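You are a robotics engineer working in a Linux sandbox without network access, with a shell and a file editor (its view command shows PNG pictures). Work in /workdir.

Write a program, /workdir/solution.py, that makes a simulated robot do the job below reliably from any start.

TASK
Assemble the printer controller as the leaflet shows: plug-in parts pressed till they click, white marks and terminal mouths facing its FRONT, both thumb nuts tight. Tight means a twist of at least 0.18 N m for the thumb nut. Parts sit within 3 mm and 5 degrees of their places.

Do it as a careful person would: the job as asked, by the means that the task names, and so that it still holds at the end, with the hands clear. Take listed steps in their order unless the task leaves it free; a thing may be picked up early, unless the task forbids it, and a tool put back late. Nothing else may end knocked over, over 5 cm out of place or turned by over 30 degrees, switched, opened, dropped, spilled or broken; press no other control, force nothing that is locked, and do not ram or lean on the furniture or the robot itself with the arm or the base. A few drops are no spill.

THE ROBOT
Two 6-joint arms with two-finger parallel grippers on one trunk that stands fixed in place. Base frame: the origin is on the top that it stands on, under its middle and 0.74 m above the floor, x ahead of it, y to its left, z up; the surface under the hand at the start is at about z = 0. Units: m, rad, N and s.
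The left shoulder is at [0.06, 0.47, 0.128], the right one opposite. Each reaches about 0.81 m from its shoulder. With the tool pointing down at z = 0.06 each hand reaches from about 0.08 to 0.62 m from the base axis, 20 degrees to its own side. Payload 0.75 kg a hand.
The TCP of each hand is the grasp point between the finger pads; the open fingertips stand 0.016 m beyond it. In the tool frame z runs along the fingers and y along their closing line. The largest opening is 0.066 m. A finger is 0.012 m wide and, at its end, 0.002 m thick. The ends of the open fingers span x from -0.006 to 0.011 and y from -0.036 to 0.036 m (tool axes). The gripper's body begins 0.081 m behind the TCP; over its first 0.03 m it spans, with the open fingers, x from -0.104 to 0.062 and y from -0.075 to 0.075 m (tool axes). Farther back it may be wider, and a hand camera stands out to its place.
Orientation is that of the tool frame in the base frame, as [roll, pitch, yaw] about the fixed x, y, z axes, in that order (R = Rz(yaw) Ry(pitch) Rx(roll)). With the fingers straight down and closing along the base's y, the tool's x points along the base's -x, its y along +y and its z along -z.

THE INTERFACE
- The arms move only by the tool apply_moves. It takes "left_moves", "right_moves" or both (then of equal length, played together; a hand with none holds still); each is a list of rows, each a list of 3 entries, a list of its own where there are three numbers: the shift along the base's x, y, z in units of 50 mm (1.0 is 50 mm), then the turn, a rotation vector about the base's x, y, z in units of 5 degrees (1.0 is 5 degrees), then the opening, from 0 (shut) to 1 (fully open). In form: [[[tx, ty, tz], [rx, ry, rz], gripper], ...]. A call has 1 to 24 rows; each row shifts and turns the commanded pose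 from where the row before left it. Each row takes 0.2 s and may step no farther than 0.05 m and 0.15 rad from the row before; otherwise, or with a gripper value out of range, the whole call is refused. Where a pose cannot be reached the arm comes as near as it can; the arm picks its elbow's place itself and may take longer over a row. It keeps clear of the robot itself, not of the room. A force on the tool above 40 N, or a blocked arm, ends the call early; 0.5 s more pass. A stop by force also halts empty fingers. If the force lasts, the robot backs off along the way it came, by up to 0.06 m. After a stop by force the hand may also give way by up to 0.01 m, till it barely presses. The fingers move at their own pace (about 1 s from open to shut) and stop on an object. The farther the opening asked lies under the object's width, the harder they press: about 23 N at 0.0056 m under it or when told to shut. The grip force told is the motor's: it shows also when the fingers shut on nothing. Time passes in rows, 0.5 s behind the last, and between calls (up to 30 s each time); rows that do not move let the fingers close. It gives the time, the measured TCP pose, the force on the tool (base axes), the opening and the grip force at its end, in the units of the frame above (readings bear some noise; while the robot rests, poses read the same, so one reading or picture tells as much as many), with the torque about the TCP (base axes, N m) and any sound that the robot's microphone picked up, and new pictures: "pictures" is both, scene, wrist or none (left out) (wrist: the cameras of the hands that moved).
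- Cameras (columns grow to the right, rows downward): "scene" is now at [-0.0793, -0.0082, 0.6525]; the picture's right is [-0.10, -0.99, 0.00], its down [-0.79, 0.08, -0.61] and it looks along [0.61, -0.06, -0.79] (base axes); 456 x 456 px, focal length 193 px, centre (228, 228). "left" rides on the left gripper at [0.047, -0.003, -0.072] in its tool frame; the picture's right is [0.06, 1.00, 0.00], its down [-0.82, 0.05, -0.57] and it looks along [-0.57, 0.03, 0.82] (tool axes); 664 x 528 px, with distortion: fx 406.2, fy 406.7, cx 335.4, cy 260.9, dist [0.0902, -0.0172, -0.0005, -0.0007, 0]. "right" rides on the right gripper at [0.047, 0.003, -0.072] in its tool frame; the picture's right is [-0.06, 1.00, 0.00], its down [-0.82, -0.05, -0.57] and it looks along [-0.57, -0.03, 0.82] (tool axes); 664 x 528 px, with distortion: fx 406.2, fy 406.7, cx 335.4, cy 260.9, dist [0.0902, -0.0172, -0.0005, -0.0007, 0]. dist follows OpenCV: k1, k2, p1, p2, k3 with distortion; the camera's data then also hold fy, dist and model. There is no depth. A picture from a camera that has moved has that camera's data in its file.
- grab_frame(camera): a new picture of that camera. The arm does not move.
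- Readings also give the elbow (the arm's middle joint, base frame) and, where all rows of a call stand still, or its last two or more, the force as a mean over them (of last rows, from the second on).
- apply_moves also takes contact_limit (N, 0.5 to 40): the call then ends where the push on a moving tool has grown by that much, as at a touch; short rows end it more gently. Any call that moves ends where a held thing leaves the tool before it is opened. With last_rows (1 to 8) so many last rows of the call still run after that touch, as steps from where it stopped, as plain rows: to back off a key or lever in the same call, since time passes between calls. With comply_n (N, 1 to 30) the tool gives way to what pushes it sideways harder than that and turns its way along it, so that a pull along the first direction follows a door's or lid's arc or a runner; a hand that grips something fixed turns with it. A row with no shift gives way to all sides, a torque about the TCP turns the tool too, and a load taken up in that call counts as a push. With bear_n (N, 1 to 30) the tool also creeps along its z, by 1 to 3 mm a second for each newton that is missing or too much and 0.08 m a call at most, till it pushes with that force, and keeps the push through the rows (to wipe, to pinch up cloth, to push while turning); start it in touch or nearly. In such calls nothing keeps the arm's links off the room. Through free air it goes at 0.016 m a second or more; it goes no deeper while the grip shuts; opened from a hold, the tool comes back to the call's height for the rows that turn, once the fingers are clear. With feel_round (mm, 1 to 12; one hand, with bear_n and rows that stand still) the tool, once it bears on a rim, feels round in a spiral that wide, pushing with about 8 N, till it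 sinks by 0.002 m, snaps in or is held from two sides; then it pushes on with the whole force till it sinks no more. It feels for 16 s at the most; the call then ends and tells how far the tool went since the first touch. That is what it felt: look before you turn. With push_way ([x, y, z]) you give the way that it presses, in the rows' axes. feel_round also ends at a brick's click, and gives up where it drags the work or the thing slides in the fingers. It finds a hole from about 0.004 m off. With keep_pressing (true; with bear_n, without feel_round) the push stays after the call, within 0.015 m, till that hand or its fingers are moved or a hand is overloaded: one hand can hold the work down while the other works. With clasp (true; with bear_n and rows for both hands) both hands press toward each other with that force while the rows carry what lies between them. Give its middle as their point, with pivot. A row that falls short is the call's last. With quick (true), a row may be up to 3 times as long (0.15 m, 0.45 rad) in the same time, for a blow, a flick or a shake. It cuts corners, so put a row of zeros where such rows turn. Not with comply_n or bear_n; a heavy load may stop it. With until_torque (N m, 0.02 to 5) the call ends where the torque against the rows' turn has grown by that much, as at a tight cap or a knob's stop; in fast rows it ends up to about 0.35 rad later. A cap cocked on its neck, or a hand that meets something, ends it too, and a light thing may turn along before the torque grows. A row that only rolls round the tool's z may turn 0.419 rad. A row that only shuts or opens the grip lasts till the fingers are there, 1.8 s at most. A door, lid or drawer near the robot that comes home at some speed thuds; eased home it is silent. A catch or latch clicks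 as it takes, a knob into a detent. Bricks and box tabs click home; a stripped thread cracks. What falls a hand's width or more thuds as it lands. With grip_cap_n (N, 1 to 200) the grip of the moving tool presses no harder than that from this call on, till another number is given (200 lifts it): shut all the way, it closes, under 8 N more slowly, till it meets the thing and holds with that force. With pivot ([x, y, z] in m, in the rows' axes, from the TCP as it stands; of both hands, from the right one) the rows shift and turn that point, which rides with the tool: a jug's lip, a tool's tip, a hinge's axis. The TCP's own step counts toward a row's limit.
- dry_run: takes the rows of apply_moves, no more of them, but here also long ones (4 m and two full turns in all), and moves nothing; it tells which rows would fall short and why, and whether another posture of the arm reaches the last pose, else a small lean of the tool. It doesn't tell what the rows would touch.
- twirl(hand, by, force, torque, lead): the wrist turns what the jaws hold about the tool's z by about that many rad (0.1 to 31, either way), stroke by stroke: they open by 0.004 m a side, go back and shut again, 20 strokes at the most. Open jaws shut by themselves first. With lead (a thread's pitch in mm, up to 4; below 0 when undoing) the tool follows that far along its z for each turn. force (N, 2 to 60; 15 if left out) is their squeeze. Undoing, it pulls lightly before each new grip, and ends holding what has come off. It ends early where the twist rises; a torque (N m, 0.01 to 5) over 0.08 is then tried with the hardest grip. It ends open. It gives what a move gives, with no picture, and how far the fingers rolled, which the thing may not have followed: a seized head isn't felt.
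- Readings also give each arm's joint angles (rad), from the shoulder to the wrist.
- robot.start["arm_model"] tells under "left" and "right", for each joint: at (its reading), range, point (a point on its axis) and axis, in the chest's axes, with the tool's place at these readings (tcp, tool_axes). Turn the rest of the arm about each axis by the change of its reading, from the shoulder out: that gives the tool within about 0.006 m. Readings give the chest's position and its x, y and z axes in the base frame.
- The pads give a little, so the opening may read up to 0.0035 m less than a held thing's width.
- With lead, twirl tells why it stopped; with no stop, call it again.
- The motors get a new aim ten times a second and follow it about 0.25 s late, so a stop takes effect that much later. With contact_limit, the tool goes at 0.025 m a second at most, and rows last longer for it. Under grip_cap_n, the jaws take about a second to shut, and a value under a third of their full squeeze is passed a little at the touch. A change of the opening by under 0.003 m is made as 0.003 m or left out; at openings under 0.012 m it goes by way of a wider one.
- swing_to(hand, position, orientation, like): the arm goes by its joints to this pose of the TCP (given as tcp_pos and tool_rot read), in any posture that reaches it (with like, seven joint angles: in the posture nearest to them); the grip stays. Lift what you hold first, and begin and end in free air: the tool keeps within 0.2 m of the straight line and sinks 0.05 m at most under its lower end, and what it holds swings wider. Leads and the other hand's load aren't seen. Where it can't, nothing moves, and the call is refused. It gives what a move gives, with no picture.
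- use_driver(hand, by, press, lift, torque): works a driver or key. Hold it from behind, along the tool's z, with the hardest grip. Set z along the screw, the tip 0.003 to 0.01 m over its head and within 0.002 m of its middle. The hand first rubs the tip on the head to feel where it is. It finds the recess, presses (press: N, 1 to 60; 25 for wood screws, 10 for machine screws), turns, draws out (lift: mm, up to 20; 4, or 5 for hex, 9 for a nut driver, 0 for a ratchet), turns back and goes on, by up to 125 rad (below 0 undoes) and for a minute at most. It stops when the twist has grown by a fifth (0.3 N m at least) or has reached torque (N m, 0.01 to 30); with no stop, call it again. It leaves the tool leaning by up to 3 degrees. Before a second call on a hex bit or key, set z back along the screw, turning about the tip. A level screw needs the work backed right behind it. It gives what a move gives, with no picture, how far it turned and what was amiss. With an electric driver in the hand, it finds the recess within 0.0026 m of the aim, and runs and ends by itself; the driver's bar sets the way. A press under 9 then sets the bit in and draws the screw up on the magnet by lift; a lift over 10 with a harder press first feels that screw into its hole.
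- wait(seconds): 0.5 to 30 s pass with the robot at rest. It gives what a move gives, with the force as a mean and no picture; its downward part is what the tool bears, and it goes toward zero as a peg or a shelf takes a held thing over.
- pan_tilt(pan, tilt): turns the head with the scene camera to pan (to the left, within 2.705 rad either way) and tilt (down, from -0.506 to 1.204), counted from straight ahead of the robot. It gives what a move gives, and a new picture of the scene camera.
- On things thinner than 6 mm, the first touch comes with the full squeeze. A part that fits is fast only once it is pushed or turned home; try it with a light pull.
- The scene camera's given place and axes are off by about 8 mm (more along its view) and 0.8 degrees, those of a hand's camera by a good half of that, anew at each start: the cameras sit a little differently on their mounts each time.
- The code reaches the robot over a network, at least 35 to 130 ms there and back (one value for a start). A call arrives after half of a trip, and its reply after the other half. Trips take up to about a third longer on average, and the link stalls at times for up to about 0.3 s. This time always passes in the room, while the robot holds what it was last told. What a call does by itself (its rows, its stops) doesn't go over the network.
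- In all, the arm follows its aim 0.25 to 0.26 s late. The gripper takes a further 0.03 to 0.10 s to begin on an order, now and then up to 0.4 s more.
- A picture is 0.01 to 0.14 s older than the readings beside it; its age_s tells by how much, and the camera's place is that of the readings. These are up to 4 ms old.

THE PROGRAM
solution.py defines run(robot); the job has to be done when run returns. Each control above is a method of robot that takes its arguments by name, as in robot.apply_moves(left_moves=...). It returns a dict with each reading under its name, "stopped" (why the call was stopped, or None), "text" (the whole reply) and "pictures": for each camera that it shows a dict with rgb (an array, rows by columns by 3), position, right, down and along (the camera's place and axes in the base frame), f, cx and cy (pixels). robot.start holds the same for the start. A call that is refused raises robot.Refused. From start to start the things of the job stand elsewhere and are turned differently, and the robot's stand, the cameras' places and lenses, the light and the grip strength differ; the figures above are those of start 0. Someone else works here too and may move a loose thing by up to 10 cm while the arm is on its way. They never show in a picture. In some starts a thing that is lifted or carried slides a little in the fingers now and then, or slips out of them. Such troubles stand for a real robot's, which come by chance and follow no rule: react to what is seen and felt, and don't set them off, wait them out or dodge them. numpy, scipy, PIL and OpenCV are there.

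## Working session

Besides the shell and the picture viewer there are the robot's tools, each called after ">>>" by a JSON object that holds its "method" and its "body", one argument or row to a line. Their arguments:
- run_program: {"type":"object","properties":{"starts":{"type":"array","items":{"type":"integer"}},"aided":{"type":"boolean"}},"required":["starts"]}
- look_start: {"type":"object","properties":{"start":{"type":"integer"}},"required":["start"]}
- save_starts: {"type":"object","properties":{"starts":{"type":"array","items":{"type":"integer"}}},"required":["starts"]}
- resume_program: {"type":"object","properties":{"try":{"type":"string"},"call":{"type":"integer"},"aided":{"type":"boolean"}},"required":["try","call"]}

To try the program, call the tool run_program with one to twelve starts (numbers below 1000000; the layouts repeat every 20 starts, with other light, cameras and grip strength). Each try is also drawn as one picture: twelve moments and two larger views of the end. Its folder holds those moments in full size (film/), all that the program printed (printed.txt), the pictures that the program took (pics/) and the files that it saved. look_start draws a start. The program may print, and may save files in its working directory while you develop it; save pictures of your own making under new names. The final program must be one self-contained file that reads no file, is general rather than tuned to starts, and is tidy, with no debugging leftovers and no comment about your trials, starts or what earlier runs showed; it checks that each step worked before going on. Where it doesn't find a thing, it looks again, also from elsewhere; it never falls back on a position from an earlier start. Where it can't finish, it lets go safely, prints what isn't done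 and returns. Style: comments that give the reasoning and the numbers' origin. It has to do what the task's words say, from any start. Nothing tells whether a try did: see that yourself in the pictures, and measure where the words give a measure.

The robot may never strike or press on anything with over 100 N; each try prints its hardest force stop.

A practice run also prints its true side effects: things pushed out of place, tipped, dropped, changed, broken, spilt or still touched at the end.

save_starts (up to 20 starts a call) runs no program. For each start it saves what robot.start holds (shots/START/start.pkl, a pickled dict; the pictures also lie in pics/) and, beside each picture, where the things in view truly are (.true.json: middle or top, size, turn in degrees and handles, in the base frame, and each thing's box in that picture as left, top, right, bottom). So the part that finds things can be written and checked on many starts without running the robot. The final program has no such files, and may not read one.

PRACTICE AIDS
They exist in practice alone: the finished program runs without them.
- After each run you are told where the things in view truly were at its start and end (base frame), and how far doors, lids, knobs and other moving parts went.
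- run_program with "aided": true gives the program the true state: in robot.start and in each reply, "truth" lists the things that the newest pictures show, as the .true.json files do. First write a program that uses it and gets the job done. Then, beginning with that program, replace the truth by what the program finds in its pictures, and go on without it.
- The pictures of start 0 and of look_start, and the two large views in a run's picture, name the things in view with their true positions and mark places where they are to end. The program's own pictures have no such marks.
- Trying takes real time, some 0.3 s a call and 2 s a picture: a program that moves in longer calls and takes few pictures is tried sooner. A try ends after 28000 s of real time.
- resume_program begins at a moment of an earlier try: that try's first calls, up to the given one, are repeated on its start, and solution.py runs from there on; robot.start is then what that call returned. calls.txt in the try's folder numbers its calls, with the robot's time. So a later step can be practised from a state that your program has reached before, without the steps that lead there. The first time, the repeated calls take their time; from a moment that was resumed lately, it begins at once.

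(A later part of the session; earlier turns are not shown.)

```bash
cd /workdir; cat dev/hd6.py; cat src/b_solid.py; cat src/f_calibration.py; cat dev/lib.py; cat dev/mk.py
```

```text
from lib import *
import collections
V=pickle.load(open('held2.pkl','rb'))
def mkview(d):
    v=View.__new__(View); v.__dict__.update(d['view']); return v
def creases(view):
    c=np.sqrt(view.rgb/view.white+.02); gx,gy=cv2.Sobel(c,-1,1,0,scale=1/8),cv2.Sobel(c,-1,0,1,scale=1/8)
    d=((gx+1j*gy)**2).sum(-1); m=np.sqrt(abs(d))+1e-6
    return d/m**2*ramp(m,.004,.016)*(m/cv2.dilate(m,np.ones((5,5))))**2*view.free
def support(view,E,P,normal):
    px=view.project(P); n2=np.conj((normal@[1,1j])**2); best=0
    for s in (-1,0,1):
        u,v=np.moveaxis(np.clip(px+s*normal+.5,0,view.size-1).astype(int),-1,0); best=np.maximum(best,(E[v,u]*n2).real)
    return best.sum(-1)/(len(normal)+10)
sh=grid(np.arange(-5,5.1,.5),[0],np.arange(-6,6.1,.5))*MM; turns=np.array([0,-6,6,-12,12,-18,18,-26,26])
if __name__=='__main__':
  t=time.time(); ref={}; out=[]
  for d in V:
    kind=KIND[d['name']]; solid=kind.solid
    if norm(d['err'])>.02: continue
    v=mkview(d); E=creases(v); key=d['run'],d['ng']; S=sh@v.T[:3,:3]; A=[];B=[]
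    for turn in turns:
        M=inv(v.T)@nudge(d['H0'],np.r_[0,0,0,0,turn*DEG,0],TIP-.004*Z); i,n,_=solid.edges(v,M); few=slice(None,None,len(i)//200+1)
        A.append(support(v,E,app(M,solid.points[i[few]])+S[:,None],n[few]))
        if key in ref: P,n=ref[key][:2]; B.append(support(v,E,app(M,P)+S[:,None],n))
    M=inv(v.T)@d['H0']; moved=d['err']-ref[key][2] if key in ref else d['err']
    if key not in ref:
        vv,uu=np.nonzero(v.cover(kind.pieces,M,2)&(abs(E)>.85)); k=slice(None,None,len(uu)//300+1); vv,uu=vv[k],uu[k]; rays=v.rays(np.c_[uu,vv].astype(float)); depth,face=solid.cast(M,rays)
        depth=np.where(face<0,app(M,kind.middle)[2],depth); w=np.sqrt(E[vv,uu]); ref[key]=(app(inv(M),rays*depth[:,None]),unit(np.c_[w.real,w.imag]),d['err'])
    out.append(dict({k:x for k,x in d.items() if k!='view'},A=np.array(A),B=np.array(B),moved=moved))
  print(time.time()-t); pickle.dump(out,open('held4.pkl','wb'))


# ----------------------------------------------------------------- solids
# Every thing is a union of convex pieces, each of one material. Pieces are
# given in mm as a lower and an upper outline, both anticlockwise.
ANY, BLUE, PURPLE, GREEN, RED, BRASS, DARK, WHITE, GREY, HIDDEN = range(10)


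def loft(lower, upper, material, smooth=False):
    return np.array(lower, float), np.array(upper, float), material, smooth


def outline(x0, x1, y0, y1, z):
    return [(x0, y0, z), (x1, y0, z), (x1, y1, z), (x0, y1, z)]


def oblong(x, y, wide, deep, z):
    return outline(x - wide / 2, x + wide / 2, y - deep / 2, y + deep / 2, z)


def block(x, y, wide, deep, z0, z1, material):
    return loft(oblong(x, y, wide, deep, z0), oblong(x, y, wide, deep, z1), material)


def rod(x, y, width, z0, z1, material, top=None, sides=16):
    a = np.arange(sides) * 2 * np.pi / sides
    rings = [np.c_[x + r * np.cos(a), y + r * np.sin(a), np.full(sides, z)]
             for r, z in ((width * .505, z0), ((top or width) * .505, z1))]
    return loft(*rings, material, smooth=sides > 8)


def walls(x, y, wide, deep, thick, z0, z1, material):
    return ([block(x + s * (wide - thick) / 2, y, thick, deep, z0, z1, material) for s in (-1, 1)]
            + [block(x, y + s * (deep - thick) / 2, wide, thick, z0, z1, material) for s in (-1, 1)])


def moved(pieces, T):
    return [(app(T, lo * MM) / MM, app(T, hi * MM) / MM, material, smooth) for lo, hi, material, smooth in pieces]


class Solid:
    """Pieces made ready for ray casting and for comparing their edges with a picture.

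    The scenery hides them and lies behind them, but its own edges are not looked for.
    """

    def __init__(self, pieces, step=1.0, scenery=()):
        self.pieces, own_faces = pieces, sum(len(piece[0]) + 2 for piece in pieces)
        pieces = [*pieces, *scenery]
        normals, anchors, materials, ends, sides, soft, rows = [], [], [], [], [], [], []
        for lo, hi, material, smooth in pieces:
            n, first = len(lo), len(materials)
            k, lo_next, hi_next = first + np.arange(n), np.roll(lo, -1, 0), np.roll(hi, -1, 0)
            up = np.cross(lo[1] - lo[0], lo[2] - lo[1])
            normals += [np.cross(lo_next - lo, hi - lo), [-up, up]]
            anchors += [lo, [lo[0], hi[0]]]
            materials += [material] * (n + 2)
            rows.append(first + np.minimum(np.arange(18), n + 1))
            ends += [np.stack(pair, 1) for pair in ((lo, lo_next), (hi, hi_next), (lo, hi))]
            sides += [np.c_[k, np.full(n, first + n)], np.c_[k, np.full(n, first + n + 1)],
                      np.c_[k, np.roll(k, 1)]]
            soft += [False] * 2 * n + [smooth] * n
        self.normals = unit(np.vstack(normals))
        self.offsets = np.sum(self.normals * np.vstack(anchors), 1) * MM
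        self.materials = np.array(materials + [ANY])      # face -1 is the background
        self.faces_of = np.array(rows)
        self.corners = np.vstack([np.vstack(p[:2]) for p in pieces]) * MM
        self.starts = np.cumsum([0] + [2 * len(p[0]) for p in pieces[:-1]])
        self.middle = (self.corners.min(0) + self.corners.max(0)) / 2
        self.radius = norm(self.corners - self.middle).max()
        ends, sides = np.vstack(ends) * MM, np.vstack(sides)
        along = ends[:, 1] - ends[:, 0]
        sought = (sides[:, 0] < own_faces) & (self.materials[sides[:, 0]] != HIDDEN)
        counts = np.round(norm(along) / (step * MM)).astype(int) * sought
        self.edge = np.repeat(np.arange(len(ends)), counts)
        self.share = np.concatenate([(np.arange(c) + .5) / max(c, 1) for c in counts])
        self.ends = ends
        self.points = ends[self.edge, 0] + along[self.edge] * self.share[:, None]
        self.tangents = unit(along)[self.edge]
        self.sides, self.soft = sides[self.edge], np.array(soft)[self.edge]

    def gaps(self, M):
        """Below zero for the faces that look toward the camera; M is solid to camera."""
        gap = self.offsets + self.normals @ M[:3, :3].T @ M[:3, 3]
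        return np.where(abs(gap) < 1e-7, 1e-7, gap)

    def cast(self, M, rays):
        """Depth and face where each ray (x, y, 1) first meets the solid.

        Along a ray the inverse depth of a plane is linear in x and y; a convex
        piece is entered at its farthest front plane, if no back plane is nearer.
        """
        gap = self.gaps(M)
        planes = (self.normals @ M[:3, :3].T / gap[:, None]).astype(np.float32)
        corners = app(M, self.corners)
        spread = (corners[:, :2] / np.maximum(corners[:, 2:], 1e-4)).astype(np.float32)
        lo, hi = np.minimum.reduceat(spread, self.starts), np.maximum.reduceat(spread, self.starts)
        x, y = rays[:, 0].astype(np.float32), rays[:, 1].astype(np.float32)
        piece, ray = np.nonzero((x >= lo[:, :1]) & (x <= hi[:, :1]) & (y >= lo[:, 1:]) & (y <= hi[:, 1:]))
        faces = self.faces_of[piece]
        near = planes[faces, 0] * x[ray, None] + planes[faces, 1] * y[ray, None] + planes[faces, 2]
        front = gap[faces] < 0
        entries = np.where(front, near, np.float32(np.inf))
        which, entry = entries.argmin(1), entries.min(1)
        hit = np.flatnonzero((entry > np.where(front, np.float32(0), near).max(1)) & np.isfinite(entry))
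        hit = hit[np.argsort(entry[hit])]
        nearness, face = np.full(len(x), 1e-3), np.full(len(x), -1)
        nearness[ray[hit]], face[ray[hit]] = entry[hit], faces[hit, which[hit]]
        return 1 / nearness, face

    def edges(self, view, M):
        """The edge points that show: index, normal in the picture, material on either side."""
        front = (self.gaps(M) < 0)[self.sides]
        i = np.flatnonzero(np.where(self.soft, front[:, 0] != front[:, 1], front.any(1)))
        P = app(M, self.points[i])
        keep = view.shows(P)
        i, P = i[keep], P[keep]
        px = view.project(P)
        normal = unit(view.project(P + 1e-4 * self.tangents[i] @ M[:3, :3].T) - px)[:, ::-1] * [1, -1]
        depth, face = self.cast(M, view.rays(np.vstack([px, px - normal, px + normal])))
        depth, face = depth.reshape(3, -1), face.reshape(3, -1)[1:]
        material = self.materials[face]
        flush = (np.sum(self.normals[face[0]] * self.normals[face[1]], 1) > .9) & (
            abs(depth[1] - depth[2]) < .012 * depth[1])
        unseen = (material[0] == material[1]) & (flush | (face < 0).all(0)) | (material == HIDDEN).any(0)
        keep = (depth[0] > P[:, 2] - .3 * MM) & ~unseen
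        return i[keep], normal[keep], material[:, keep]


# ------------------------------------------------------------ calibration

class Kinematics:
    """Where an arm's tool and camera truly are, given the joint angles that it reads.

    The errors are an offset in each joint, a shift and turn of the camera on
    its mount and a shift and turn of the shoulder. SPREAD holds their usual
    sizes; together they make the millimetres and 2 to 6 degrees of the data sheet.
    """
    SPREAD = np.r_[np.array([1.5, .7, .7, 4, 1.5, 1.5]) * DEG, [5 * MM] * 3, [.4 * DEG] * 3,
                   6 * MM, 6 * MM, 3 * MM, [.4 * DEG] * 3]

    def __init__(self, side, given_mount):
        self.side, self.given_mount, self.white = side, given_mount, np.float32([160] * 3)
        self.set_errors(np.zeros(18))

    def set_errors(self, errors):
        self.errors = errors
        self.mount = self.given_mount @ pose(rot(errors[9:12]), errors[6:9])
        self.base = nudge(np.eye(4), errors[12:18], SHOULDER[self.side])

    def tool_at(self, q):
        return self.base @ fk(self.side, q + self.errors[:6])

    def camera_at(self, q):
        return self.tool_at(q) @ self.mount

    def joints_for(self, T):
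        return ik(self.side, inv(self.base) @ T) - self.errors[:6]


class Shot(View):
    """A hand camera's picture, with the joint angles and the opening it was taken at."""

    def __init__(self, arm, picture, q, width):
        super().__init__(picture, None)
        self.arm, self.q, self.width = arm, q, width
        self.refresh()

    def refresh(self):
        """Take over what is now known of the arm."""
        self.T, self.white, self.free = self.arm.camera_at(self.q), self.arm.white, self.lit
        self.hide(fingers(self.width / MM), inv(self.arm.mount), 6)
        return self


class Sighting:
    """A fitted thing as the camera saw it, and how far that can be trusted in each way."""

    def __init__(self, name, shot, fit):
        self.name, self.arm, self.q = name, shot.arm, shot.q
        self.M, self.pivot = inv(shot.T) @ fit.T, app(inv(shot.T), fit.pivot)
        R = np.kron(np.eye(2), shot.T[:3, :3])
        # However sharp the picture, the error model itself is good to 0.3 mm and 0.1 degrees only.
        doubt = np.linalg.inv(R.T @ fit.firmness @ R + np.eye(6)) + np.diag(np.repeat([.3 * MM, .1 * DEG], 3) ** 2)
        self.scale = np.linalg.cholesky(np.linalg.inv(doubt)).T


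def adjust(arms, places, rough, sightings):
    """The arms' errors and the places of the things on the table that explain all sightings best."""
    names = list(places)
    # The head camera's rough places share a large error and have small ones of their own.
    spread = np.r_[np.tile(Kinematics.SPREAD, len(arms)), .03, .03, .03, np.tile([.004, .004, .03], len(names))]
    groups = [[s for s in sightings if s.arm is arm] for arm in arms]
    groups = [[np.array([getattr(s, key) for s in group]) for key in ("q", "M", "pivot", "scale", "name")]
              for group in groups]

    def misses(values):
        errors, moves = np.split(values * spread, [18 * len(arms)])
        shared, *own_moves = [flat(x, y, 0, yaw) for x, y, yaw in moves.reshape(-1, 3)]
        for name, move in zip(names, own_moves):
            places[name] = shared @ rough[name] @ move
        out = [values]
        for arm, own, (q, M, pivot, scale, seen) in zip(arms, errors.reshape(-1, 18), groups):
            arm.set_errors(own)
            if len(q):
                tools = arm.tool_at(q)
                things = np.array([places.get(name, tool) for name, tool in zip(seen, tools)])
                D = inv(tools @ arm.mount) @ things @ inv(M)
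                gap = np.c_[np.einsum("nij,nj->ni", D[:, :3, :3], pivot) + D[:, :3, 3] - pivot, rotvec(D[:, :3, :3])]
                miss = np.einsum("nij,nj->ni", scale, gap)
                size = np.sum(miss ** 2, 1, keepdims=True) / 30 + 1e-9      # a false match counts little
                out.append((miss * np.sqrt(np.log1p(size) / size)).ravel())
        return np.concatenate(out)

    guess = np.r_[np.concatenate([arm.errors for arm in arms]), np.zeros(3 + 3 * len(names))] / spread
    return misses(least_squares(misses, guess, method="lm", ftol=1e-4).x)[len(guess):].reshape(-1, 6)


def sight_fingers(shots):
    """The open fingers show where the camera sits on its mount.

    They stay put and are dark, so the brightest of several pictures outlines them best.
    """
    view = copy.copy(shots[0])
    view.rgb, view.free = np.max([shot.rgb for shot in shots], 0), view.lit
    solid, steps = Solid(fingers(view.width / MM), .3), np.arange(-15, 16) * MM
    tool = view.T @ inv(view.arm.mount)
    change = best_changes(view, [(solid, tool)], pose(p=grid(steps, steps, steps[::2])))[0]
    fit = Fit(solid, [view], view.T @ change @ inv(view.T) @ tool, (8, 5, 3, 2), (.004, .006), app(tool, .01 * Z))
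    return [Sighting("fingers", view, fit)] if fit.agreed > .5 else []


def sight_landmarks(shot, places, votes, rough):
    """Sightings of the large things in one picture.

    With a rough arm the picture is first swung until their colours fall into
    place. Each is tried both ways round; votes count which way fitted better.
    """
    changes = [np.eye(4)]
    if rough:
        swing = np.arange(-10, 10.1, .8) * DEG
        things = [(LANDMARKS[name], T) for name, T in places.items()]
        changes += best_changes(shot, things, pose(rot(grid(swing, swing, swing[::2]))), 2)
    tried = []
    for change in changes:
        found = {}
        for name, T in places.items():
            ways = [T, T @ HALF_TURN] if abs(votes[name]) < 200 and name != "bridge" else [T]
            found[name] = [Fit(LANDMARKS[name], [shot], shot.T @ change @ inv(shot.T) @ way,
                               (12, 8, 5, 3, 2) if rough else (5, 3, 2), (.01, .04)) for way in ways]
        tried.append((sum(max(0, *(fit.merit for fit in fits)) for fits in found.values()), found))
    sightings = []
    for name, fits in max(tried, key=lambda t: t[0])[1].items():
        best = max(fits, key=lambda fit: fit.merit)
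        if best.count > 50 and best.agreed > .55:
            votes[name] += fits[0].merit - fits[-1].merit
            if best is not fits[0]:
                best.T = best.T @ HALF_TURN
            sightings.append(Sighting(name, shot, best))
    return sightings
import os; os.environ['OMP_NUM_THREADS']=os.environ['OPENBLAS_NUM_THREADS']='1'
import glob, pickle, time, sys
for _f in sorted(glob.glob('/workdir/src/*.py')): exec(compile(open(_f).read(),_f,'exec'))
from rec import load, pic, trace, traces
np.set_printoptions(precision=2,suppress=True,linewidth=200)
def save(n,im): cv2.imwrite('/workdir/pics/'+n+'.png',np.ascontiguousarray(im[:,:,::-1]))
def tile(ims,n):
    h=max(i.shape[0] for i in ims); w=max(i.shape[1] for i in ims)
    ims=[np.pad(i,((0,h-i.shape[0]),(0,w-i.shape[1]),(0,0))) for i in ims]; ims+=[np.zeros_like(ims[0])]*(-len(ims)%n)
    return np.vstack([np.hstack(ims[k:k+n]) for k in range(0,len(ims),n)])
def readT(r,h): return pose(Rotation.from_euler('xyz',r[h+'_tool_rot']).as_matrix(),r[h+'_tcp_pos'])
def camT(p):
    u,_,v=np.linalg.svd(np.array([p['right'],p['down'],p['along']]).T); return pose(u@v,p['position'])
def draw(v,items=(),k=1,gamma=.75,im=None,at=None,half=60):
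    "items: (solid,T world); at: crop round this world point"
    o=np.zeros(2); src=v.rgb
    if at is not None:
        o=np.clip(np.round(v.pixels(at)),0,v.size)-half; src=np.pad(src,((half,half),(half,half),(0,0)))[int(o[1])+half:int(o[1])+3*half,int(o[0])+half:int(o[0])+3*half]
    im=cv2.resize((255*(src/255.)**gamma).astype(np.uint8),None,fx=k,fy=k,interpolation=cv2.INTER_CUBIC)
    for S,T in items:
        M=inv(v.T)@T; i,n,m=S.edges(v,M)
        for u in (v.project(app(M,S.points[i]))-o+.5)*k-.5: cv2.circle(im,(int(round(u[0])),int(round(u[1]))),0,(255,255,0),-1)
    return im
def fitcad(make,P,free,sets,reaches=(4,3,3,2,2),step=1.,leeway=(.002,.05),prior=1.):
    "sets: [views,T,args]; poses free, shape shared"
    P=dict(P); nf=len(free)
    for reach in reaches:
        H=np.eye(nf)/prior**2; g=np.zeros(nf); ag=[]; cache={}
        for st in sets:
            A=[];Bm=[];W=[];E=[]; vs,T,args=st[:3]; lw=st[3] if len(st)>3 else leeway
            f=Fit.__new__(Fit); f.T=T; f.pivot=None; pairs=[]
            for v,a in zip(vs,args or [()]*len(vs)):
                if a not in cache:
                    S=Solid(make(P,*a),step); d=[]
                    for k in free:
                        e=(Solid(make({**P,k:P[k]+.01},*a),1e3).ends-S.ends)/.01; d.append(e[S.edge,0]*(1-S.share[:,None])+e[S.edge,1]*S.share[:,None])
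                    cache[a]=S,np.array(d).reshape(nf,-1,3)
                S,d=cache[a]
                if f.pivot is None: f.pivot=app(T,S.middle)
                M=inv(v.T)@T; i,n,m=S.edges(v,M)
                if len(i)<8: continue
                px=v.project(app(M,S.points[i])); off,sure=seek_edges(v,px,n,m,reach); e,J,_=f.misses(v,S.points[i],n,px+off[:,None]*n,sure)
                A.append(J); Bm.append(np.einsum('ni,kni->nk',J[:,:3]@T[:3,:3],d[:,i])); W.append(sure/(1+(e/max(.7,.4*reach))**2)**2/4); E.append(e)
            if not A: continue
            A,Bm,W,E=map(np.concatenate,(A,Bm,W,E)); Ai=np.linalg.inv(A.T@(A*W[:,None])+np.diag(np.repeat(lw,6//len(lw))**-2.)); C=A.T@(Bm*W[:,None]); b=A.T@(W*E)
            H+=Bm.T@(Bm*W[:,None])-C.T@Ai@C; g+=Bm.T@(W*E)-C.T@Ai@b; ag.append((st,Ai,C,b,f.pivot,np.mean((abs(E)<1)&(W>.02))))
        dx=np.linalg.solve(H,g)
        for k,a in zip(free,dx): P[k]+=a
        for st,Ai,C,b,pv,_ in ag: st[1]=nudge(st[1],Ai@(b-C@dx),pv)
    sd=np.sqrt(np.diag(np.linalg.inv(H)))
    print(', '.join('%s=%.2f(%.2f)'%(k,P[k],s) for k,s in zip(free,sd))); print('agreed',np.round([a[-1] for a in ag],2)[:30])
    return P
def calibrated(s):
    L=load(f'009_start{s}'); c,places=pickle.load(open(f'/workdir/dev/cal{s}.pkl','rb')); arms={}
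    for h,(m,e,w) in c.items(): a=arms[h]=Kinematics(h,m); a.set_errors(e); a.white=w
    return L,arms,places,lambda r,h: Shot(arms[h],pic(r,h),ik(h,readT(r,h)),r[h+'_grip_width'])
GOOD=(2,6,8,10,13,16,18,19)
def truth_parts(L,places):
    "true small parts, shifted into the calibrated frame"
    tr={}
    for r in L:
        for t in r.get('truth',[]):
            if max(t['size'])<.04: tr[(t['name'],*np.round(t['centre'],3))]=t
    b=[u for r in L for u in r.get('truth',[]) if u['name']=='main board'][0]; G=places['board']@inv(flat(*b['centre'][:2],.021,b['yaw']*DEG))
    return [dict(t,c=app(G,np.array(t['centre'])),a=t['yaw']*DEG+yaw_of(G)) for t in tr.values()]
class Run:
    "a run with its calibration; R.shot(n) is the picture of call n"
    def __init__(s,run):
        s.L,s.tr=load(run),traces(run); c=[t for t in s.tr if t['kind'] in('ckpt','calibrated')][0]; s.places,s.leaflet=c['places'],c['leaflet']; s.arms={}
        for h,v in c['arms'].items(): a=s.arms[h]=Kinematics(h,v[0]); a.set_errors(v[1]); a.white=v[2]
        s.pics=[r['n'] for r in s.L if r['n'] and any(h in r['pictures'] for h in s.arms)]
    def shot(s,n):
        r=s.L[n]; h=[h for h in s.arms if h in r['pictures']][0]; return Shot(s.arms[h],pic(r,h),read_joints(r,h),r[h+'_grip_width'])
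    def last(s,n,k=1): return [s.shot(m) for m in [m for m in s.pics if m<=n][-k:]]
    def of(s,kind): return [t for t in s.tr if t['kind']==kind]
KIND={k.name:k for k in KINDS+[MAIN_BOARD,FAN_BRIDGE]}
"mk.py [exp.py]: solution.py = src + recording (+ experiment);  mk.py final: without the dev lines"
import glob,sys
s=''.join(open(f).read() for f in sorted(glob.glob('/workdir/src/*.py')))
if sys.argv[1:]==['final']: s=''.join(l for l in s.splitlines(True) if not l.rstrip().endswith('#dev'))
else:
    s="import os,sys; os.environ['OMP_NUM_THREADS']=os.environ['OPENBLAS_NUM_THREADS']='1'; sys.path.insert(0,'/workdir/dev')\nimport rec as _rec\ntrace=_rec.trace\n"+s
    for f in sys.argv[1:]: s+='\n\n'+open('/workdir/dev/'+f).read()
    s+='\n\n_run=run\ndef run(robot): cv2.setNumThreads(1); _run(_rec.Rec(robot))\n'
open('/workdir/solution.py','w').write(s); compile(s,'s','exec'); print(len(s.splitlines()),'lines')
```

```bash
cd /workdir; sed -n 1,140p src/i_parts.py; cat dev/nu.py; cat dev/q10.py
```

```text
# ------------------------------------------------------------ small parts

def directions(count):
    """Directions spread evenly over the sphere."""
    z, a = 1 - (2 * np.arange(count) + 1) / count, np.arange(count) * np.pi * (3 - 5 ** .5)
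    return np.c_[np.sqrt(1 - z * z) * np.cos(a), np.sqrt(1 - z * z) * np.sin(a), z]


class Kind:
    """A kind of small part. alike are the turns that leave it as it was."""
    SIDES, SPOTS = directions(160), 80

    def __init__(self, name, pieces, count, colours, grips, alike=(np.eye(4),), round_=False, solid=None):
        self.name, self.pieces, self.count, self.colours = name, pieces, count, colours
        self.grips, self.alike, self.round = np.array(grips) * MM, np.array(alike), round_
        self.solid = solid or Solid(pieces, .7)
        self.middle, self.hull = self.solid.middle, self.solid.corners
        self.skin = skin(pieces, 3 if self.solid.radius < .05 else 10)
        spins = pose(about(Z, np.arange(0, 360, 15 if round_ else 360) * DEG))
        self.turns = (self.alike[:, None] @ spins).reshape(-1, 4, 4)

    def looks(self):
        """For each side it may be seen from: spots that show, their materials and the area (mm2) of each."""
        steps = np.arange(-self.solid.radius, self.solid.radius, MM)
        rays, out = np.c_[grid(steps, steps) / .25, np.ones(len(steps) ** 2)], []
        for side in self.SIDES:
            M = pose(turn_onto(side, -Z), .25 * Z) @ pose(p=-self.middle)
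            depth, face = self.solid.cast(M, rays)
            hit = np.flatnonzero(face >= 0)
            few = hit[np.linspace(0, len(hit) - 1, self.SPOTS).astype(int)]
            out.append((app(inv(M), rays[few] * depth[few, None]) - self.middle,
                        self.solid.materials[face[few]], len(hit) / self.SPOTS))
        spots, materials, area = map(np.array, zip(*out))
        return np.float32(spots), materials, area

    def attitudes(self):
        """Orientations to start a search from, some 20 degrees apart; the likeliest come exactly."""
        ups = np.vstack([np.eye(3), -np.eye(3), directions(90)])
        if self.round:
            return turn_onto(Z, np.vstack([ups, about(Z, np.arange(18) * 20 * DEG) @ X]))
        return (about(Z, np.arange(18) * 20 * DEG)[:, None] @ turn_onto(ups, Z)).reshape(-1, 3, 3)

    def on_floor(self, R):
        """Poses in these orientations that touch z = 0, the part's middle over the origin."""
        p = -R @ self.middle
        p[..., 2] = -(R[..., 2, :] @ self.hull.T).min(-1)
        return pose(R, p)

    def rests(self):
        """The ways to stand on a flat floor, each with the tilt (rad) that the part falls back from."""
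        rests = []
        for down in np.vstack([-np.eye(3), np.eye(3), ConvexHull(self.hull).equations[:, :3]]):
            rest = self.on_floor(turn_onto(down, -Z))
            corners, middle = app(rest, self.hull) / MM, app(rest, self.middle) / MM
            foot = cv2.convexHull(np.float32(corners[corners[:, 2] < .2, :2]))
            tipping = np.arctan2(cv2.pointPolygonTest(foot, (0, 0), True), middle[2])
            known = any(angle(rest[2, :3], (other @ self.turns)[:, 2, :3]).min() < 10 * DEG for other, _ in rests)
            if tipping > 9 * DEG and not known and (self.round or abs(down[:2]).min() < .01):
                rests.append((rest, tipping))
        return rests

    def releases(self, rest, tipping):
        """Poses to let the part go in so that it comes to this rest, each with its tilt."""
        tilts = [(axis, sign * tilt * DEG) for axis in (X, Y) for sign in (-1, 1) for tilt in (14, 28) if (tilt + 10) * DEG < tipping]
        return [(self.on_floor(about(axis, tilt) @ rest[:3, :3]), abs(tilt)) for axis, tilt in [(X, 0)] + tilts]

    def apart(self, A, B):
        """The angle between two poses, as far as it makes a difference."""
        same = B @ self.alike
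        if self.round:
            return angle(A[:3, 2], same[:, :3, 2]).min()
        return norm(rotvec(same[:, :3, :3] @ A[:3, :3].T)).min()


DRIVER = Kind("motor driver", DRIVER_SHAPE, 5, (BLUE, PURPLE), [(0, 1.4, 15), (0, 0, 7)])
MODULE = Kind("network module", MODULE_SHAPE, 1, (BLUE,), [(0, 1.8, 13), (0, 0, 7)])
BLUE_FUSE = Kind("blue fuse", fuse_shape(BLUE), 1, (BLUE,), [(0, 0, 13)], (np.eye(4), HALF_TURN))
RED_FUSE = Kind("red fuse", fuse_shape(RED), 1, (RED,), [(0, 0, 13)], (np.eye(4), HALF_TURN))
TERMINAL = Kind("terminal block", TERMINAL_SHAPE, 4, (GREEN,), [(0, 0, 15)])
PILLAR = Kind("pillar", PILLAR_SHAPE, 2, (WHITE,), [(0, 0, 26), (0, 0, 17)], (np.eye(4), pose(about(X, np.pi), .034 * Z)), True)
NUT = Kind("thumb nut", NUT_SHAPE, 2, (DARK,), [(0, 0, 10)], round_=True)
MAIN_BOARD = Kind("main board", BOARD, 1, (), [(0, -3.1, 14)], solid=LANDMARKS["board"])
FAN_BRIDGE = Kind("fan bridge", BRIDGE, 1, (), [(0, 0, 10)], (np.eye(4), HALF_TURN), solid=LANDMARKS["bridge"])
PLUGS = [DRIVER, MODULE, BLUE_FUSE, RED_FUSE, TERMINAL]
KINDS = PLUGS + [PILLAR, NUT]


class Part:
    """A loose part as it was last seen. lead tells how far behind the best pose turned otherwise was."""

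    def __init__(self, kind, T, merit=0., agreed=0., resting=False):
        self.kind, self.T, self.merit, self.agreed, self.resting, self.lead = kind, T, merit, agreed, resting, 1.

    @property
    def middle(self):
        return app(self.T, self.kind.middle)

    @property
    def worth(self):
        """Its merit as a share of what a flawless match would have."""
        _, materials, area = self.kind.looks
        return self.merit / np.mean(Evidence.FOR[materials].sum(1) * area)

    @property
    def convincing(self):
        """Weak colours will do where the edges fit very well: the module shows only a thin blue rim."""
        return self.worth > .2 and self.agreed > .48 or self.worth > .07 and self.agreed > .65

    @property
    def tilt(self):
        return angle((self.T @ self.kind.alike)[:, :3, 2], Z).min()


class Evidence:
    """For each pixel of a picture (at half size), what it says for or against each material being there."""
    # Grey and dark are also the colours of the kit board and its shadows, so they prove less.
    FOR = np.float32([0, 1, 1, 1, 1, .5, .6, .8, .15, 0])
    AGAINST = np.float32([0, .7, .7, .7, .7, .3, .7, .5, .7, 0])

    def __init__(self, shot, things):
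        self.shot, self.eye = shot, shot.T[:3, 3]
        small = cv2.resize(shot.rgb, None, fx=.5, fy=.5, interpolation=cv2.INTER_AREA)
        fits = likeness(small / shot.white)
        fits[..., WHITE] = self.paleness(small)
        self.greenness = np.float16(small @ [-.5, 1, -.5])
        self.gain = np.float16(fits * self.FOR - (1 - fits) * self.AGAINST) * shot.free[::2, ::2, None]
        for pieces, T in things:
            self.explain(pieces, T)

    def paleness(self, small):
        """White plastic in the shade is no brighter than the kit board, but a trace less blue."""
        light, tint = tint_of(cv2.medianBlur(small, 3) / self.shot.white)
        warmth = np.float32(tint @ [16, -22])       # 0 for the kit board, 1 for white, 5 for the table
        bare = (norm(tint) < .03) & (light > .5)

from lib import *
from tv import said
for run in sys.argv[1:]:
    R=Run(run); L=R.L; print(run)
    for r in L:
        if 'until_torque' in r['kw'] and 'refused' not in r:
            h='left' if 'left_moves' in r['kw'] else 'right'; p=L[r['n']-1]; q0,q1=read_joints(p,h),read_joints(r,h); T0,T1=readT(p,h),readT(r,h)
            asked=np.sum([x[1][2] for x in r['kw'][h+'_moves']])*5*DEG
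            nut=[u for u in r.get('truth',[]) if 'nut' in u['name'] and norm(np.array(u['centre'][:2])-T0[:2,3])<.04]
            print(' ',r['n'],h[0],'rows',len(r['kw'][h+'_moves']),'ask %.2f got %.2f q6 %.2f'%(-asked,q1[5]-q0[5],q1[5]),'d',((T1-T0)[:3,3]/MM).round().astype(int),'tz %.2f>%.2f'%(p[h+'_ft_torque'][2],r[h+'_ft_torque'][2]),'w %.1f>%.1f'%(p[h+'_grip_width']/MM,r[h+'_grip_width']/MM),'G %.0f'%p[h+'_grasp_force'],'z %.0f'%(nut[0]['foot_top_z'][0]/MM) if nut else '',(r['stopped'] or '').split('):')[-1][:42])
from lib import *
class B(Job):
    def __init__(s,arms,places,parts): s.arms,s.places,s.parts,s.leaflet,s.mounted=arms,places,parts,places['kit']@pose(p=[0,.187,-.009]),[]
for st in map(int,sys.argv[1:]):
    L,arms,places,mk=calibrated(st); parts=[Part(KINDS[k],T,0,a) for k,T,w,a in pickle.load(open(f'/tmp/parts{st}.pkl','rb')) if a>.5]; b=B(arms,places,parts)
    for seat in [SEATS[k] for k in (0,1,3,6,8,9,12,13,14,15,16,17)]:
        k=seat.kind; c=[Part(k,places[LARGE[k]])] if k in LARGE else [p for p in parts if p.kind is k]
        if not c: continue
        p=c[SEATS.index(seat)%len(c)]; t=time.time(); m=plan_move(list(arms.values()),b.room([p,LARGE.get(k)]),p,b.place_of(seat),b.spots(),0)
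        print(st,k.name[:6],'tilt %d'%(p.tilt/DEG),'%.1fs'%(time.time()-t),m and '%.1f %s final %d w%.0f gap %.1f lean %d %d end tilt %d'%(m.cost,m.arm.side,m.final,m.width/MM,m.gap/MM,angle((m.start@m.grasp)[:3,2],-Z)/DEG,angle((m.end@m.grasp)[:3,2],-Z)/DEG,angle(m.end[:3,2],Z)/DEG))
        if k is MAIN_BOARD: b.mounted.append((k,BOARD_ON_CHASSIS)); b.places={n:T for n,T in places.items() if n!='board'}
```

```bash
cd /workdir; sed -n 140,311p src/i_parts.py; cat dev/rec.py; cat dev/sub.py; cat dev/sm.py
```

```text
        def behind(values, usual):
            levels = np.uint8(np.clip(np.where(bare, values - usual, 0) * 100 + 128, 0, 255))[::2, ::2].copy()
            return cv2.resize((cv2.medianBlur(levels, 25) - 128.) / 100, values.shape[::-1]) + usual

        usual_warmth, usual_light = (np.median(warmth[bare]), np.median(light[bare])) if bare.mean() > .1 else (0, 1)
        sign = ramp(warmth - behind(warmth, usual_warmth), .2, .55) + ramp(light / behind(light, usual_light), 1.1, 1.3)
        return np.minimum(sign, 1) * ramp(light, .4, .6) * ramp(norm(tint - [.022, -.03]), .06, .035)

    def explain(self, pieces, T):
        """Pixels that a known thing accounts for speak for nothing else of its colours."""
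        M = inv(self.shot.T) @ T
        if pieces is BOARD:
            # A terminal block that has fallen on the board is of a far stronger green.
            plate, pieces = self.shot.cover(pieces[:1], M)[::2, ::2] > 0, pieces[1:]
            if plate.any():
                keep = ramp(self.greenness[plate] / max(np.median(self.greenness[plate]), 10), 1.4, 1.8)
                self.gain[plate, GREEN] = np.minimum(self.gain[plate, GREEN], keep)
                self.gain[plate, DARK] = np.minimum(self.gain[plate, DARK], .6 - self.greenness[plate] / 20)
        colours = {piece[2] for piece in pieces}
        groups = [(pieces, range(HIDDEN) if pieces is LEAFLET else (DARK, WHITE, GREY, BRASS))] + [
            ([piece for piece in pieces if piece[2] in alike], alike)
            for alike in ((BLUE, PURPLE), (GREEN,), (RED,)) if colours.intersection(alike)]
        for group, materials in groups:
            covered = self.shot.cover(group, M, 8 if pieces is LEAFLET else 3)[::2, ::2] > 0
            for material in materials:
                self.gain[covered, material] = np.minimum(self.gain[covered, material], 0)

    def merit(self, kind, R, middles):
        """The evidence (mm2) for a part in each of these orientations and places."""
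        spots, materials, area = kind.looks
        side = (np.einsum("ni,nij->nj", self.eye - middles, R) @ kind.SIDES.T).argmax(1)
        back = inv(self.shot.T)
        P = spots[side] @ np.float32(back[:3, :3] @ R).swapaxes(1, 2) + np.float32(app(back, middles))[:, None]
        u, v = (np.clip(P[..., k] / P[..., 2] * np.float32(self.shot.f[k] / 2) + np.float32(self.shot.c[k] / 2 + .25),
                        0, self.gain.shape[1 - k] - 1).astype(np.int32) for k in (0, 1))
        return self.gain[v, u, materials[side]].sum(1, dtype=np.float32) * area[side]

    def sees(self, point, radius=.012):
        """The share of a ball round this point that shows."""
        P = app(inv(self.shot.T), point) + radius * np.array([[0, 0, 0], X, -X, Y, -Y])
        return self.shot.shows(P).mean()


def best_evidence(evidence, point):
    """The nearest pictures that show this point, if possible from different sides."""
    shown = [(e.sees(point) ** 2 / norm(e.eye - point), e) for e in evidence]
    shown, chosen = [[worth, e] for worth, e in shown if worth > 1.2], []
    while shown and len(chosen) < (6 if len(evidence) <= 6 else 4):
        shown.sort(key=lambda entry: entry[0])
        chosen.append(shown.pop()[1])
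        for entry in shown:
            entry[0] *= .6 + .4 * ramp(angle(entry[1].eye - point, chosen[-1].eye - point), 0, .4)
    return chosen


def sites(evidence, points, materials, radius=.007):
    """How strongly the pictures agree on a patch of these materials round each point."""
    total, seen, least = np.zeros(len(points)), np.zeros(len(points)), np.ones(len(points))
    for e in evidence:
        P = app(inv(e.shot.T), points)
        shown = np.flatnonzero(e.shot.shows(P) & (P[:, 2] < .4))
        if len(shown):
            size = int(radius * e.shot.f[0] / np.median(P[shown, 2])) | 1
            patch = np.float32(np.maximum(e.gain[..., materials].max(-1), 0)) / e.FOR[materials[0]]
            u, v = (e.shot.project(P[shown]) / 2).astype(int).T
            strength = cv2.blur(patch, (size, size))[v, u]
            total[shown] += strength
            seen[shown] += 1
            least[shown] = np.minimum(least[shown], strength)
    return (total + least * (seen > 0)) / (seen + 2)


def search(kind, evidence, point, floor):
    """The pose of a part of this kind near the point that the pictures support best.

    Many poses are scored by their colours, the best are improved by random steps,
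    and the edges are fitted last. This is done once with the part resting on one
    of its faces, as most do, and once with it tilted at will.
    """
    rng = np.random.default_rng(0)

    def lowest(R):
        return (R[:, 2] @ (kind.hull - kind.middle).T).min(1)

    def merit(R, middles):
        # A part neither sinks into the floor nor hovers above what stands round it.
        above = (middles[:, 2] + lowest(R) - floor[0]) / MM
        wrong = np.maximum(-1 - above, 0) + np.maximum(above - (floor[1] - floor[0]) / MM - 1, 0)
        return np.mean([e.merit(kind, R, middles) for e in evidence], 0) - 15 * wrong

    def climb(R, middles, axes):
        middles[:, 2] = np.clip(middles[:, 2], floor[0] - lowest(R), floor[1] - lowest(R))
        scores = merit(R, middles)
        for k, keep in enumerate((90, 60, 40, 24, 16, 12)):
            best = np.argsort(-scores)[:keep]
            size = np.r_[0, np.ones(600 // keep)][:, None] * .75 ** k
            steps = rng.normal(size=(2, keep, len(size), 3)) * size
            R = (rot(steps[0] * axes * 9 * DEG) @ R[best, None]).reshape(-1, 3, 3)
            middles = (middles[best, None] + steps[1] * 2.5 * MM).reshape(-1, 3)
            scores = merit(R, middles)
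            best = scores.reshape(keep, -1).argmax(1) + np.arange(keep) * len(size)
            R, middles, scores = R[best], middles[best], scores[best]
        poses = []
        for k in np.argsort(-scores)[:np.sum(scores >= scores.max() - .4 * abs(scores.max()))]:
            T = pose(R[k], middles[k] - R[k] @ kind.middle)
            if all(kind.apart(T, other) > 15 * DEG for other in poses):
                poses.append(T)
        return poses[:3]

    def fitted(T, resting):
        tilt = .01 if resting else .2
        fit = Fit(kind.solid, [e.shot for e in evidence], T, (5, 4, 3, 2), (.002, .002, .002, tilt, tilt, .2))
        colours = merit(fit.T[None, :3, :3], app(fit.T, kind.middle)[None])[0]
        # With two more ways to adapt, a tilted pose has to be clearly the better one.
        return Part(kind, fit.T, max(colours, 0) * (.4 + fit.agreed) * (1 if resting else .92), fit.agreed, resting)

    R = np.array([about(Z, yaw * DEG) @ rest[:3, :3] for rest, _ in kind.rests for yaw in range(0, 360, 15)])
    around = point * [1, 1, 0] + grid(*[np.arange(-.014, .015, .0035)] * 2, [0])
    level = climb(np.repeat(R, len(around), 0), np.tile(around, (len(R), 1)), Z)
    starts = np.repeat([point, app(level[0], kind.middle)], 1 + 1000 // len(kind.attitudes), 0)
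    middles = np.repeat(starts, len(kind.attitudes), 0)
    tilted = climb(np.tile(kind.attitudes, (len(starts), 1, 1)), middles + rng.normal(0, .002, middles.shape), 1)
    found = [fitted(T, True) for T in level] + [fitted(T, False) for T in tilted]
    best = max(found, key=lambda part: part.merit)
    # Little tells a part's front from its back, and a round part's ends from each other.
    twin = about(X if kind.round else Z, np.pi)
    found.append(fitted(best.T @ pose(twin, kind.middle - twin @ kind.middle), best.resting))
    best = max(found, key=lambda part: part.merit)
    rivals = [part.merit for part in found if kind.apart(part.T, best.T) > 40 * DEG]
    best.lead = 1 - max(rivals, default=0) / max(best.merit, 1)
    return best


def floor_under(room, point):
    """The lowest and the highest that a part near this point can rest on."""
    near = room.height(point + grid(*[np.arange(-.018, .019, .002)] * 2, [0]))
    return near.min(), min(near.max(), near.min() + .035)


def find_parts(evidence, room, points):
    """The parts near these points, and the places that look like one but fit none.

    room holds what they may rest on. The colours are gone through from the plainest
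    to the faintest. Each part found explains its pixels, lest they be taken for another.
    """
    found, hints = [], []
    points = points[room.height(points) < .035]
    ground = np.min([room.height(points + step) for step in grid([-.004, 0, .004], [-.004, 0, .004], [0])], 0)
    points = np.vstack([points + (ground + z)[:, None] * Z for z in (.005, .012, .019)])
    for colour in (GREEN, RED, BLUE, DARK, WHITE):
        kinds = [kind for kind in KINDS if kind.colours[0] == colour]
        materials = sorted({m for kind in kinds for m in kind.colours})
        strength, failed = sites(evidence, points, materials), 0
        while strength.max(initial=0) > .1 and failed < 5:
            point = points[strength.argmax()]
            near = norm((points - point)[:, :2]) < .012
            point = np.average(points[near], 0, strength[near] ** 4)
            strength[near], chosen = 0, best_evidence(evidence, point)
            options = [search(kind, chosen, point, floor_under(room, point)) for kind in kinds if chosen]
            part = max(options, key=lambda part: part.merit, default=None)
            if not part or not part.convincing or any(norm(part.middle - other.middle) < .009 for other in found):
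                failed += 1
                hints.append((colour, point))
                trace("rejected", point=point, part=part and (part.kind.name, part.worth, part.agreed))  #dev
                continue
            found.append(part)
            for e in evidence:
                e.explain(part.kind.pieces, part.T)
            near = (norm(points - part.middle) < .05) & (strength > 0)
            strength[near] = sites(evidence, points[near], materials)
    return found, hints
import pickle, time, numpy as np, cv2, glob, os
def strip(r):
    r=dict(r); r['pictures']={k:{a:b for a,b in p.items() if a!='rgb'} for k,p in (r.get('pictures') or {}).items()}; return r
class Rec:
    "records every call (without the pixels, which the run folder holds anyway)"
    def __init__(s,robot):
        live.append(s); s._r=robot; s.start=robot.start; s.Refused=robot.Refused; s._f=open('rec.pkl','wb'); s.tag=''; s.n=0; s._put('start',{},robot.start)
    def _put(s,name,kw,r): pickle.dump((name,kw,strip(r) if isinstance(r,dict) else r,s.tag,time.time(),time.process_time()),s._f); s._f.flush()
    def __getattr__(s,name):
        def f(**kw):
            s.n+=1
            try: r=getattr(s._r,name)(**kw)
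            except s.Refused as e: s._put(name,kw,str(e)); raise
            s._put(name,kw,r); return r
        return f
def load(d):
    d=d if os.path.isdir(d) else '/workdir/runs/'+d; out=[]
    with open(d+'/rec.pkl','rb') as f:
        while True:
            try: name,kw,r,tag,t,cpu=pickle.load(f)
            except Exception: break
            if not isinstance(r,dict): r={'refused':r,'pictures':{}}
            r.update(call=name,kw=kw,tag=tag,real=t,cpu=cpu,n=len(out),dir=d); out.append(r)
    for cam in ('scene','left','right'):
        for r,f in zip([r for r in out if cam in r['pictures']],sorted(glob.glob(d+'/pics/*_%s.png'%cam),key=lambda f:int(os.path.basename(f).split('_')[0]))): r['pictures'][cam]['file']=f
    return out
def pic(r,cam):
    p=dict(r['pictures'][cam]); p['rgb']=np.ascontiguousarray(cv2.imread(p['file'])[:,:,::-1]); return p
_t=None; live=[]
def trace(kind,**kw):
    global _t
    if not live: return
    if _t is None: _t=open('trace.pkl','wb')
    pickle.dump(dict(kw,kind=kind,n=live[0].n),_t); _t.flush()
def traces(d):
    d=d if os.path.isdir(d) else '/workdir/runs/'+d; out=[]
    with open(d+'/trace.pkl','rb') as f:
        while True:
            try: out.append(pickle.load(f))
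            except Exception: return out
def sub(f,a,b,c=1):
    f=f if '/' in f else '/workdir/src/'+[x for x in sorted(__import__('os').listdir('/workdir/src')) if x.startswith(f)][0]
    s=open(f).read(); assert s.count(a)>=1,(f,a); open(f,'w').write(s.replace(a,b) if c==0 else s.replace(a,b,c))
"sm.py run...: per seat: sim seconds / moves / troubles"
from lib import *
for run in sys.argv[1:]:
  for d in sorted(glob.glob('/workdir/runs/'+run+'*')):
    L=load(d); tr=traces(d); clock=lambda n:[r['clock'] for r in L[max(0,n-3):n+1] if 'clock' in r][-1]; seats=[t for t in tr if t['kind']=='seat']; out=[]
    for a,b in zip(seats,seats[1:]+[dict(n=len(L)-1)]):
        ts=tr[[id(t) for t in tr].index(id(a)):]; ts=ts[:[i for i,t in enumerate(ts) if t is b or i==len(ts)-1][0]+1]
        out.append('%d@%d:%ds/%d%s%s'%(a['k'],a['n'],clock(b['n'])-clock(a['n']),sum(t['kind']=='move' for t in ts),'/T%d'%sum(t['kind']=='trouble' for t in ts) if any(t['kind']=='trouble' for t in ts) else '','!' if any('HOPELESS' in t.get('text','') for t in ts) else ''))
    print(d[14:],'sim %d real %d cpu %d |'%(clock(len(L)-1),L[-1]['real']-L[0]['real'],L[-1]['cpu']),' '.join(out))
```

```bash
cd /workdir/dev; ls -d ../*/ ; ls ../tries 2>/dev/null | tail -30; python nu.py 025_start2 025_start10 2>&1 | head -90
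```

```text
../dev/
../pics/
../runs/
../shots/
../src/
../start0/
025_start2
  3221 l rows 8 ask 2.07 got 2.06 q6 2.79 d [-1  2 -1] tz 0.00>0.06 w 24.4>24.2 G 33  
  3235 l rows 20 ask 5.59 got 5.58 q6 2.78 d [ 0  0 -1] tz -0.01>0.05 w 24.9>24.2 G 34  
  3249 l rows 20 ask 5.59 got 5.58 q6 2.79 d [ 2  1 -1] tz 0.07>0.03 w 24.2>24.2 G 33  
025_start10
  2558 l rows 8 ask 2.06 got 2.05 q6 2.79 d [-1  1  0] tz 0.01>0.08 w 24.5>24.2 G 33 z 69 
  2571 l rows 20 ask 5.60 got 5.59 q6 2.79 d [ 1  0 -1] tz -0.03>0.04 w 24.8>24.8 G 33 z 68 
  2577 l rows 20 ask 5.60 got 5.60 q6 2.80 d [ 1  0 -1] tz -0.04>0.01 w 24.5>24.2 G 33 z 67 
  2584 l rows 20 ask 5.60 got 5.61 q6 2.80 d [-1  0 -1] tz 0.05>0.05 w 24.5>24.5 G 33 z 66 
  2591 l rows 24 ask 2.86 got 2.84 q6 0.04 d [ 0  0 -1] tz 0.01>0.07 w 24.8>24.8 G 33 z 65 
  2592 l rows 24 ask 2.74 got 2.75 q6 2.79 d [0 0 0] tz 0.07>0.02 w 24.8>24.8 G 34 z 65 
  2603 l rows 24 ask 2.86 got 2.85 q6 0.05 d [ 1 -2 -1] tz -0.02>0.01 w 24.5>24.5 G 33 z 65 
  2604 l rows 24 ask 2.74 got 2.75 q6 2.80 d [-2  1 -1] tz 0.01>0.05 w 24.5>24.2 G 33 z 64 
  2618 l rows 24 ask 2.86 got 2.85 q6 0.05 d [ 0  0 -1] tz -0.02>0.07 w 24.5>24.2 G 33 z 64 
  2619 l rows 24 ask 2.74 got 2.75 q6 2.79 d [ 0  0 -1] tz 0.07>0.11 w 24.2>24.2 G 33 z 63 
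  2633 l rows 24 ask 2.86 got 2.32 q6 -0.48 d [ 0  0 -1] tz 0.00>-0.28 w 24.8>24.8 G 34 z 63  the torque grew by the amount asked; the 
  2634 l rows 8 ask 0.20 got 0.05 q6 -0.44 d [0 0 0] tz -0.28>-0.01 w 24.8>24.8 G 33 z 63  the torque grew by the amount asked; the 
  2682 r rows 3 ask 0.35 got 0.34 q6 2.79 d [-1  0  0] tz -0.05>0.05 w 24.8>24.8 G 33  
  2691 r rows 20 ask 5.59 got 5.59 q6 2.79 d [ 0 -1 -1] tz -0.05>0.00 w 24.8>24.5 G 33  
  2704 r rows 20 ask 5.59 got 5.59 q6 2.79 d [ 1 -1 -1] tz -0.01>0.01 w 24.2>24.2 G 33  
  2714 r rows 20 ask 5.59 got 5.59 q6 2.79 d [ 1  0 -2] tz -0.02>-0.01 w 24.8>24.8 G 33  
  2722 r rows 20 ask 5.58 got 5.58 q6 2.79 d [ 1 -1 -1] tz -0.05>0.08 w 24.8>24.5 G 33  
  2731 r rows 24 ask 2.85 got 2.84 q6 0.04 d [ 3  2 -1] tz -0.04>0.02 w 24.2>24.2 G 33  
  2732 r rows 24 ask 2.74 got 2.75 q6 2.79 d [-2 -3 -1] tz 0.02>0.06 w 24.2>24.2 G 33  
  2740 r rows 24 ask 2.85 got 2.84 q6 0.04 d [ 1  1 -1] tz 0.04>0.03 w 24.8>24.8 G 33  
  2741 r rows 24 ask 2.73 got 2.75 q6 2.79 d [-1 -1 -1] tz 0.03>0.03 w 24.8>24.8 G 33  
  2748 r rows 24 ask 2.85 got 2.84 q6 0.04 d [ 3  2 -1] tz -0.05>0.08 w 24.8>24.8 G 33  
  2749 r rows 24 ask 2.74 got 2.75 q6 2.79 d [-2 -3  0] tz 0.08>0.05 w 24.8>24.5 G 33  
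  2757 r rows 24 ask 2.86 got 2.84 q6 0.03 d [ 1  1 -1] tz -0.06>0.07 w 24.2>24.2 G 33  
  2758 r rows 24 ask 2.74 got 2.75 q6 2.79 d [-1 -1 -1] tz 0.07>0.08 w 24.2>24.2 G 34  
  2765 r rows 24 ask 2.85 got 2.83 q6 0.03 d [ 0  0 -1] tz -0.01>0.15 w 24.8>24.8 G 33  
  2766 r rows 24 ask 2.73 got 2.75 q6 2.79 d [ 0  0 -1] tz 0.15>0.06 w 24.8>24.8 G 33  
  2773 r rows 24 ask 2.86 got 2.44 q6 -0.37 d [ 1  0 -1] tz 0.02>-0.10 w 24.5>24.2 G 34   the torque grew by the amount asked; the 
  2774 r rows 8 ask 0.20 got 0.03 q6 -0.33 d [0 0 0] tz -0.10>0.00 w 24.2>24.2 G 33   the torque grew by the amount asked; the 
```

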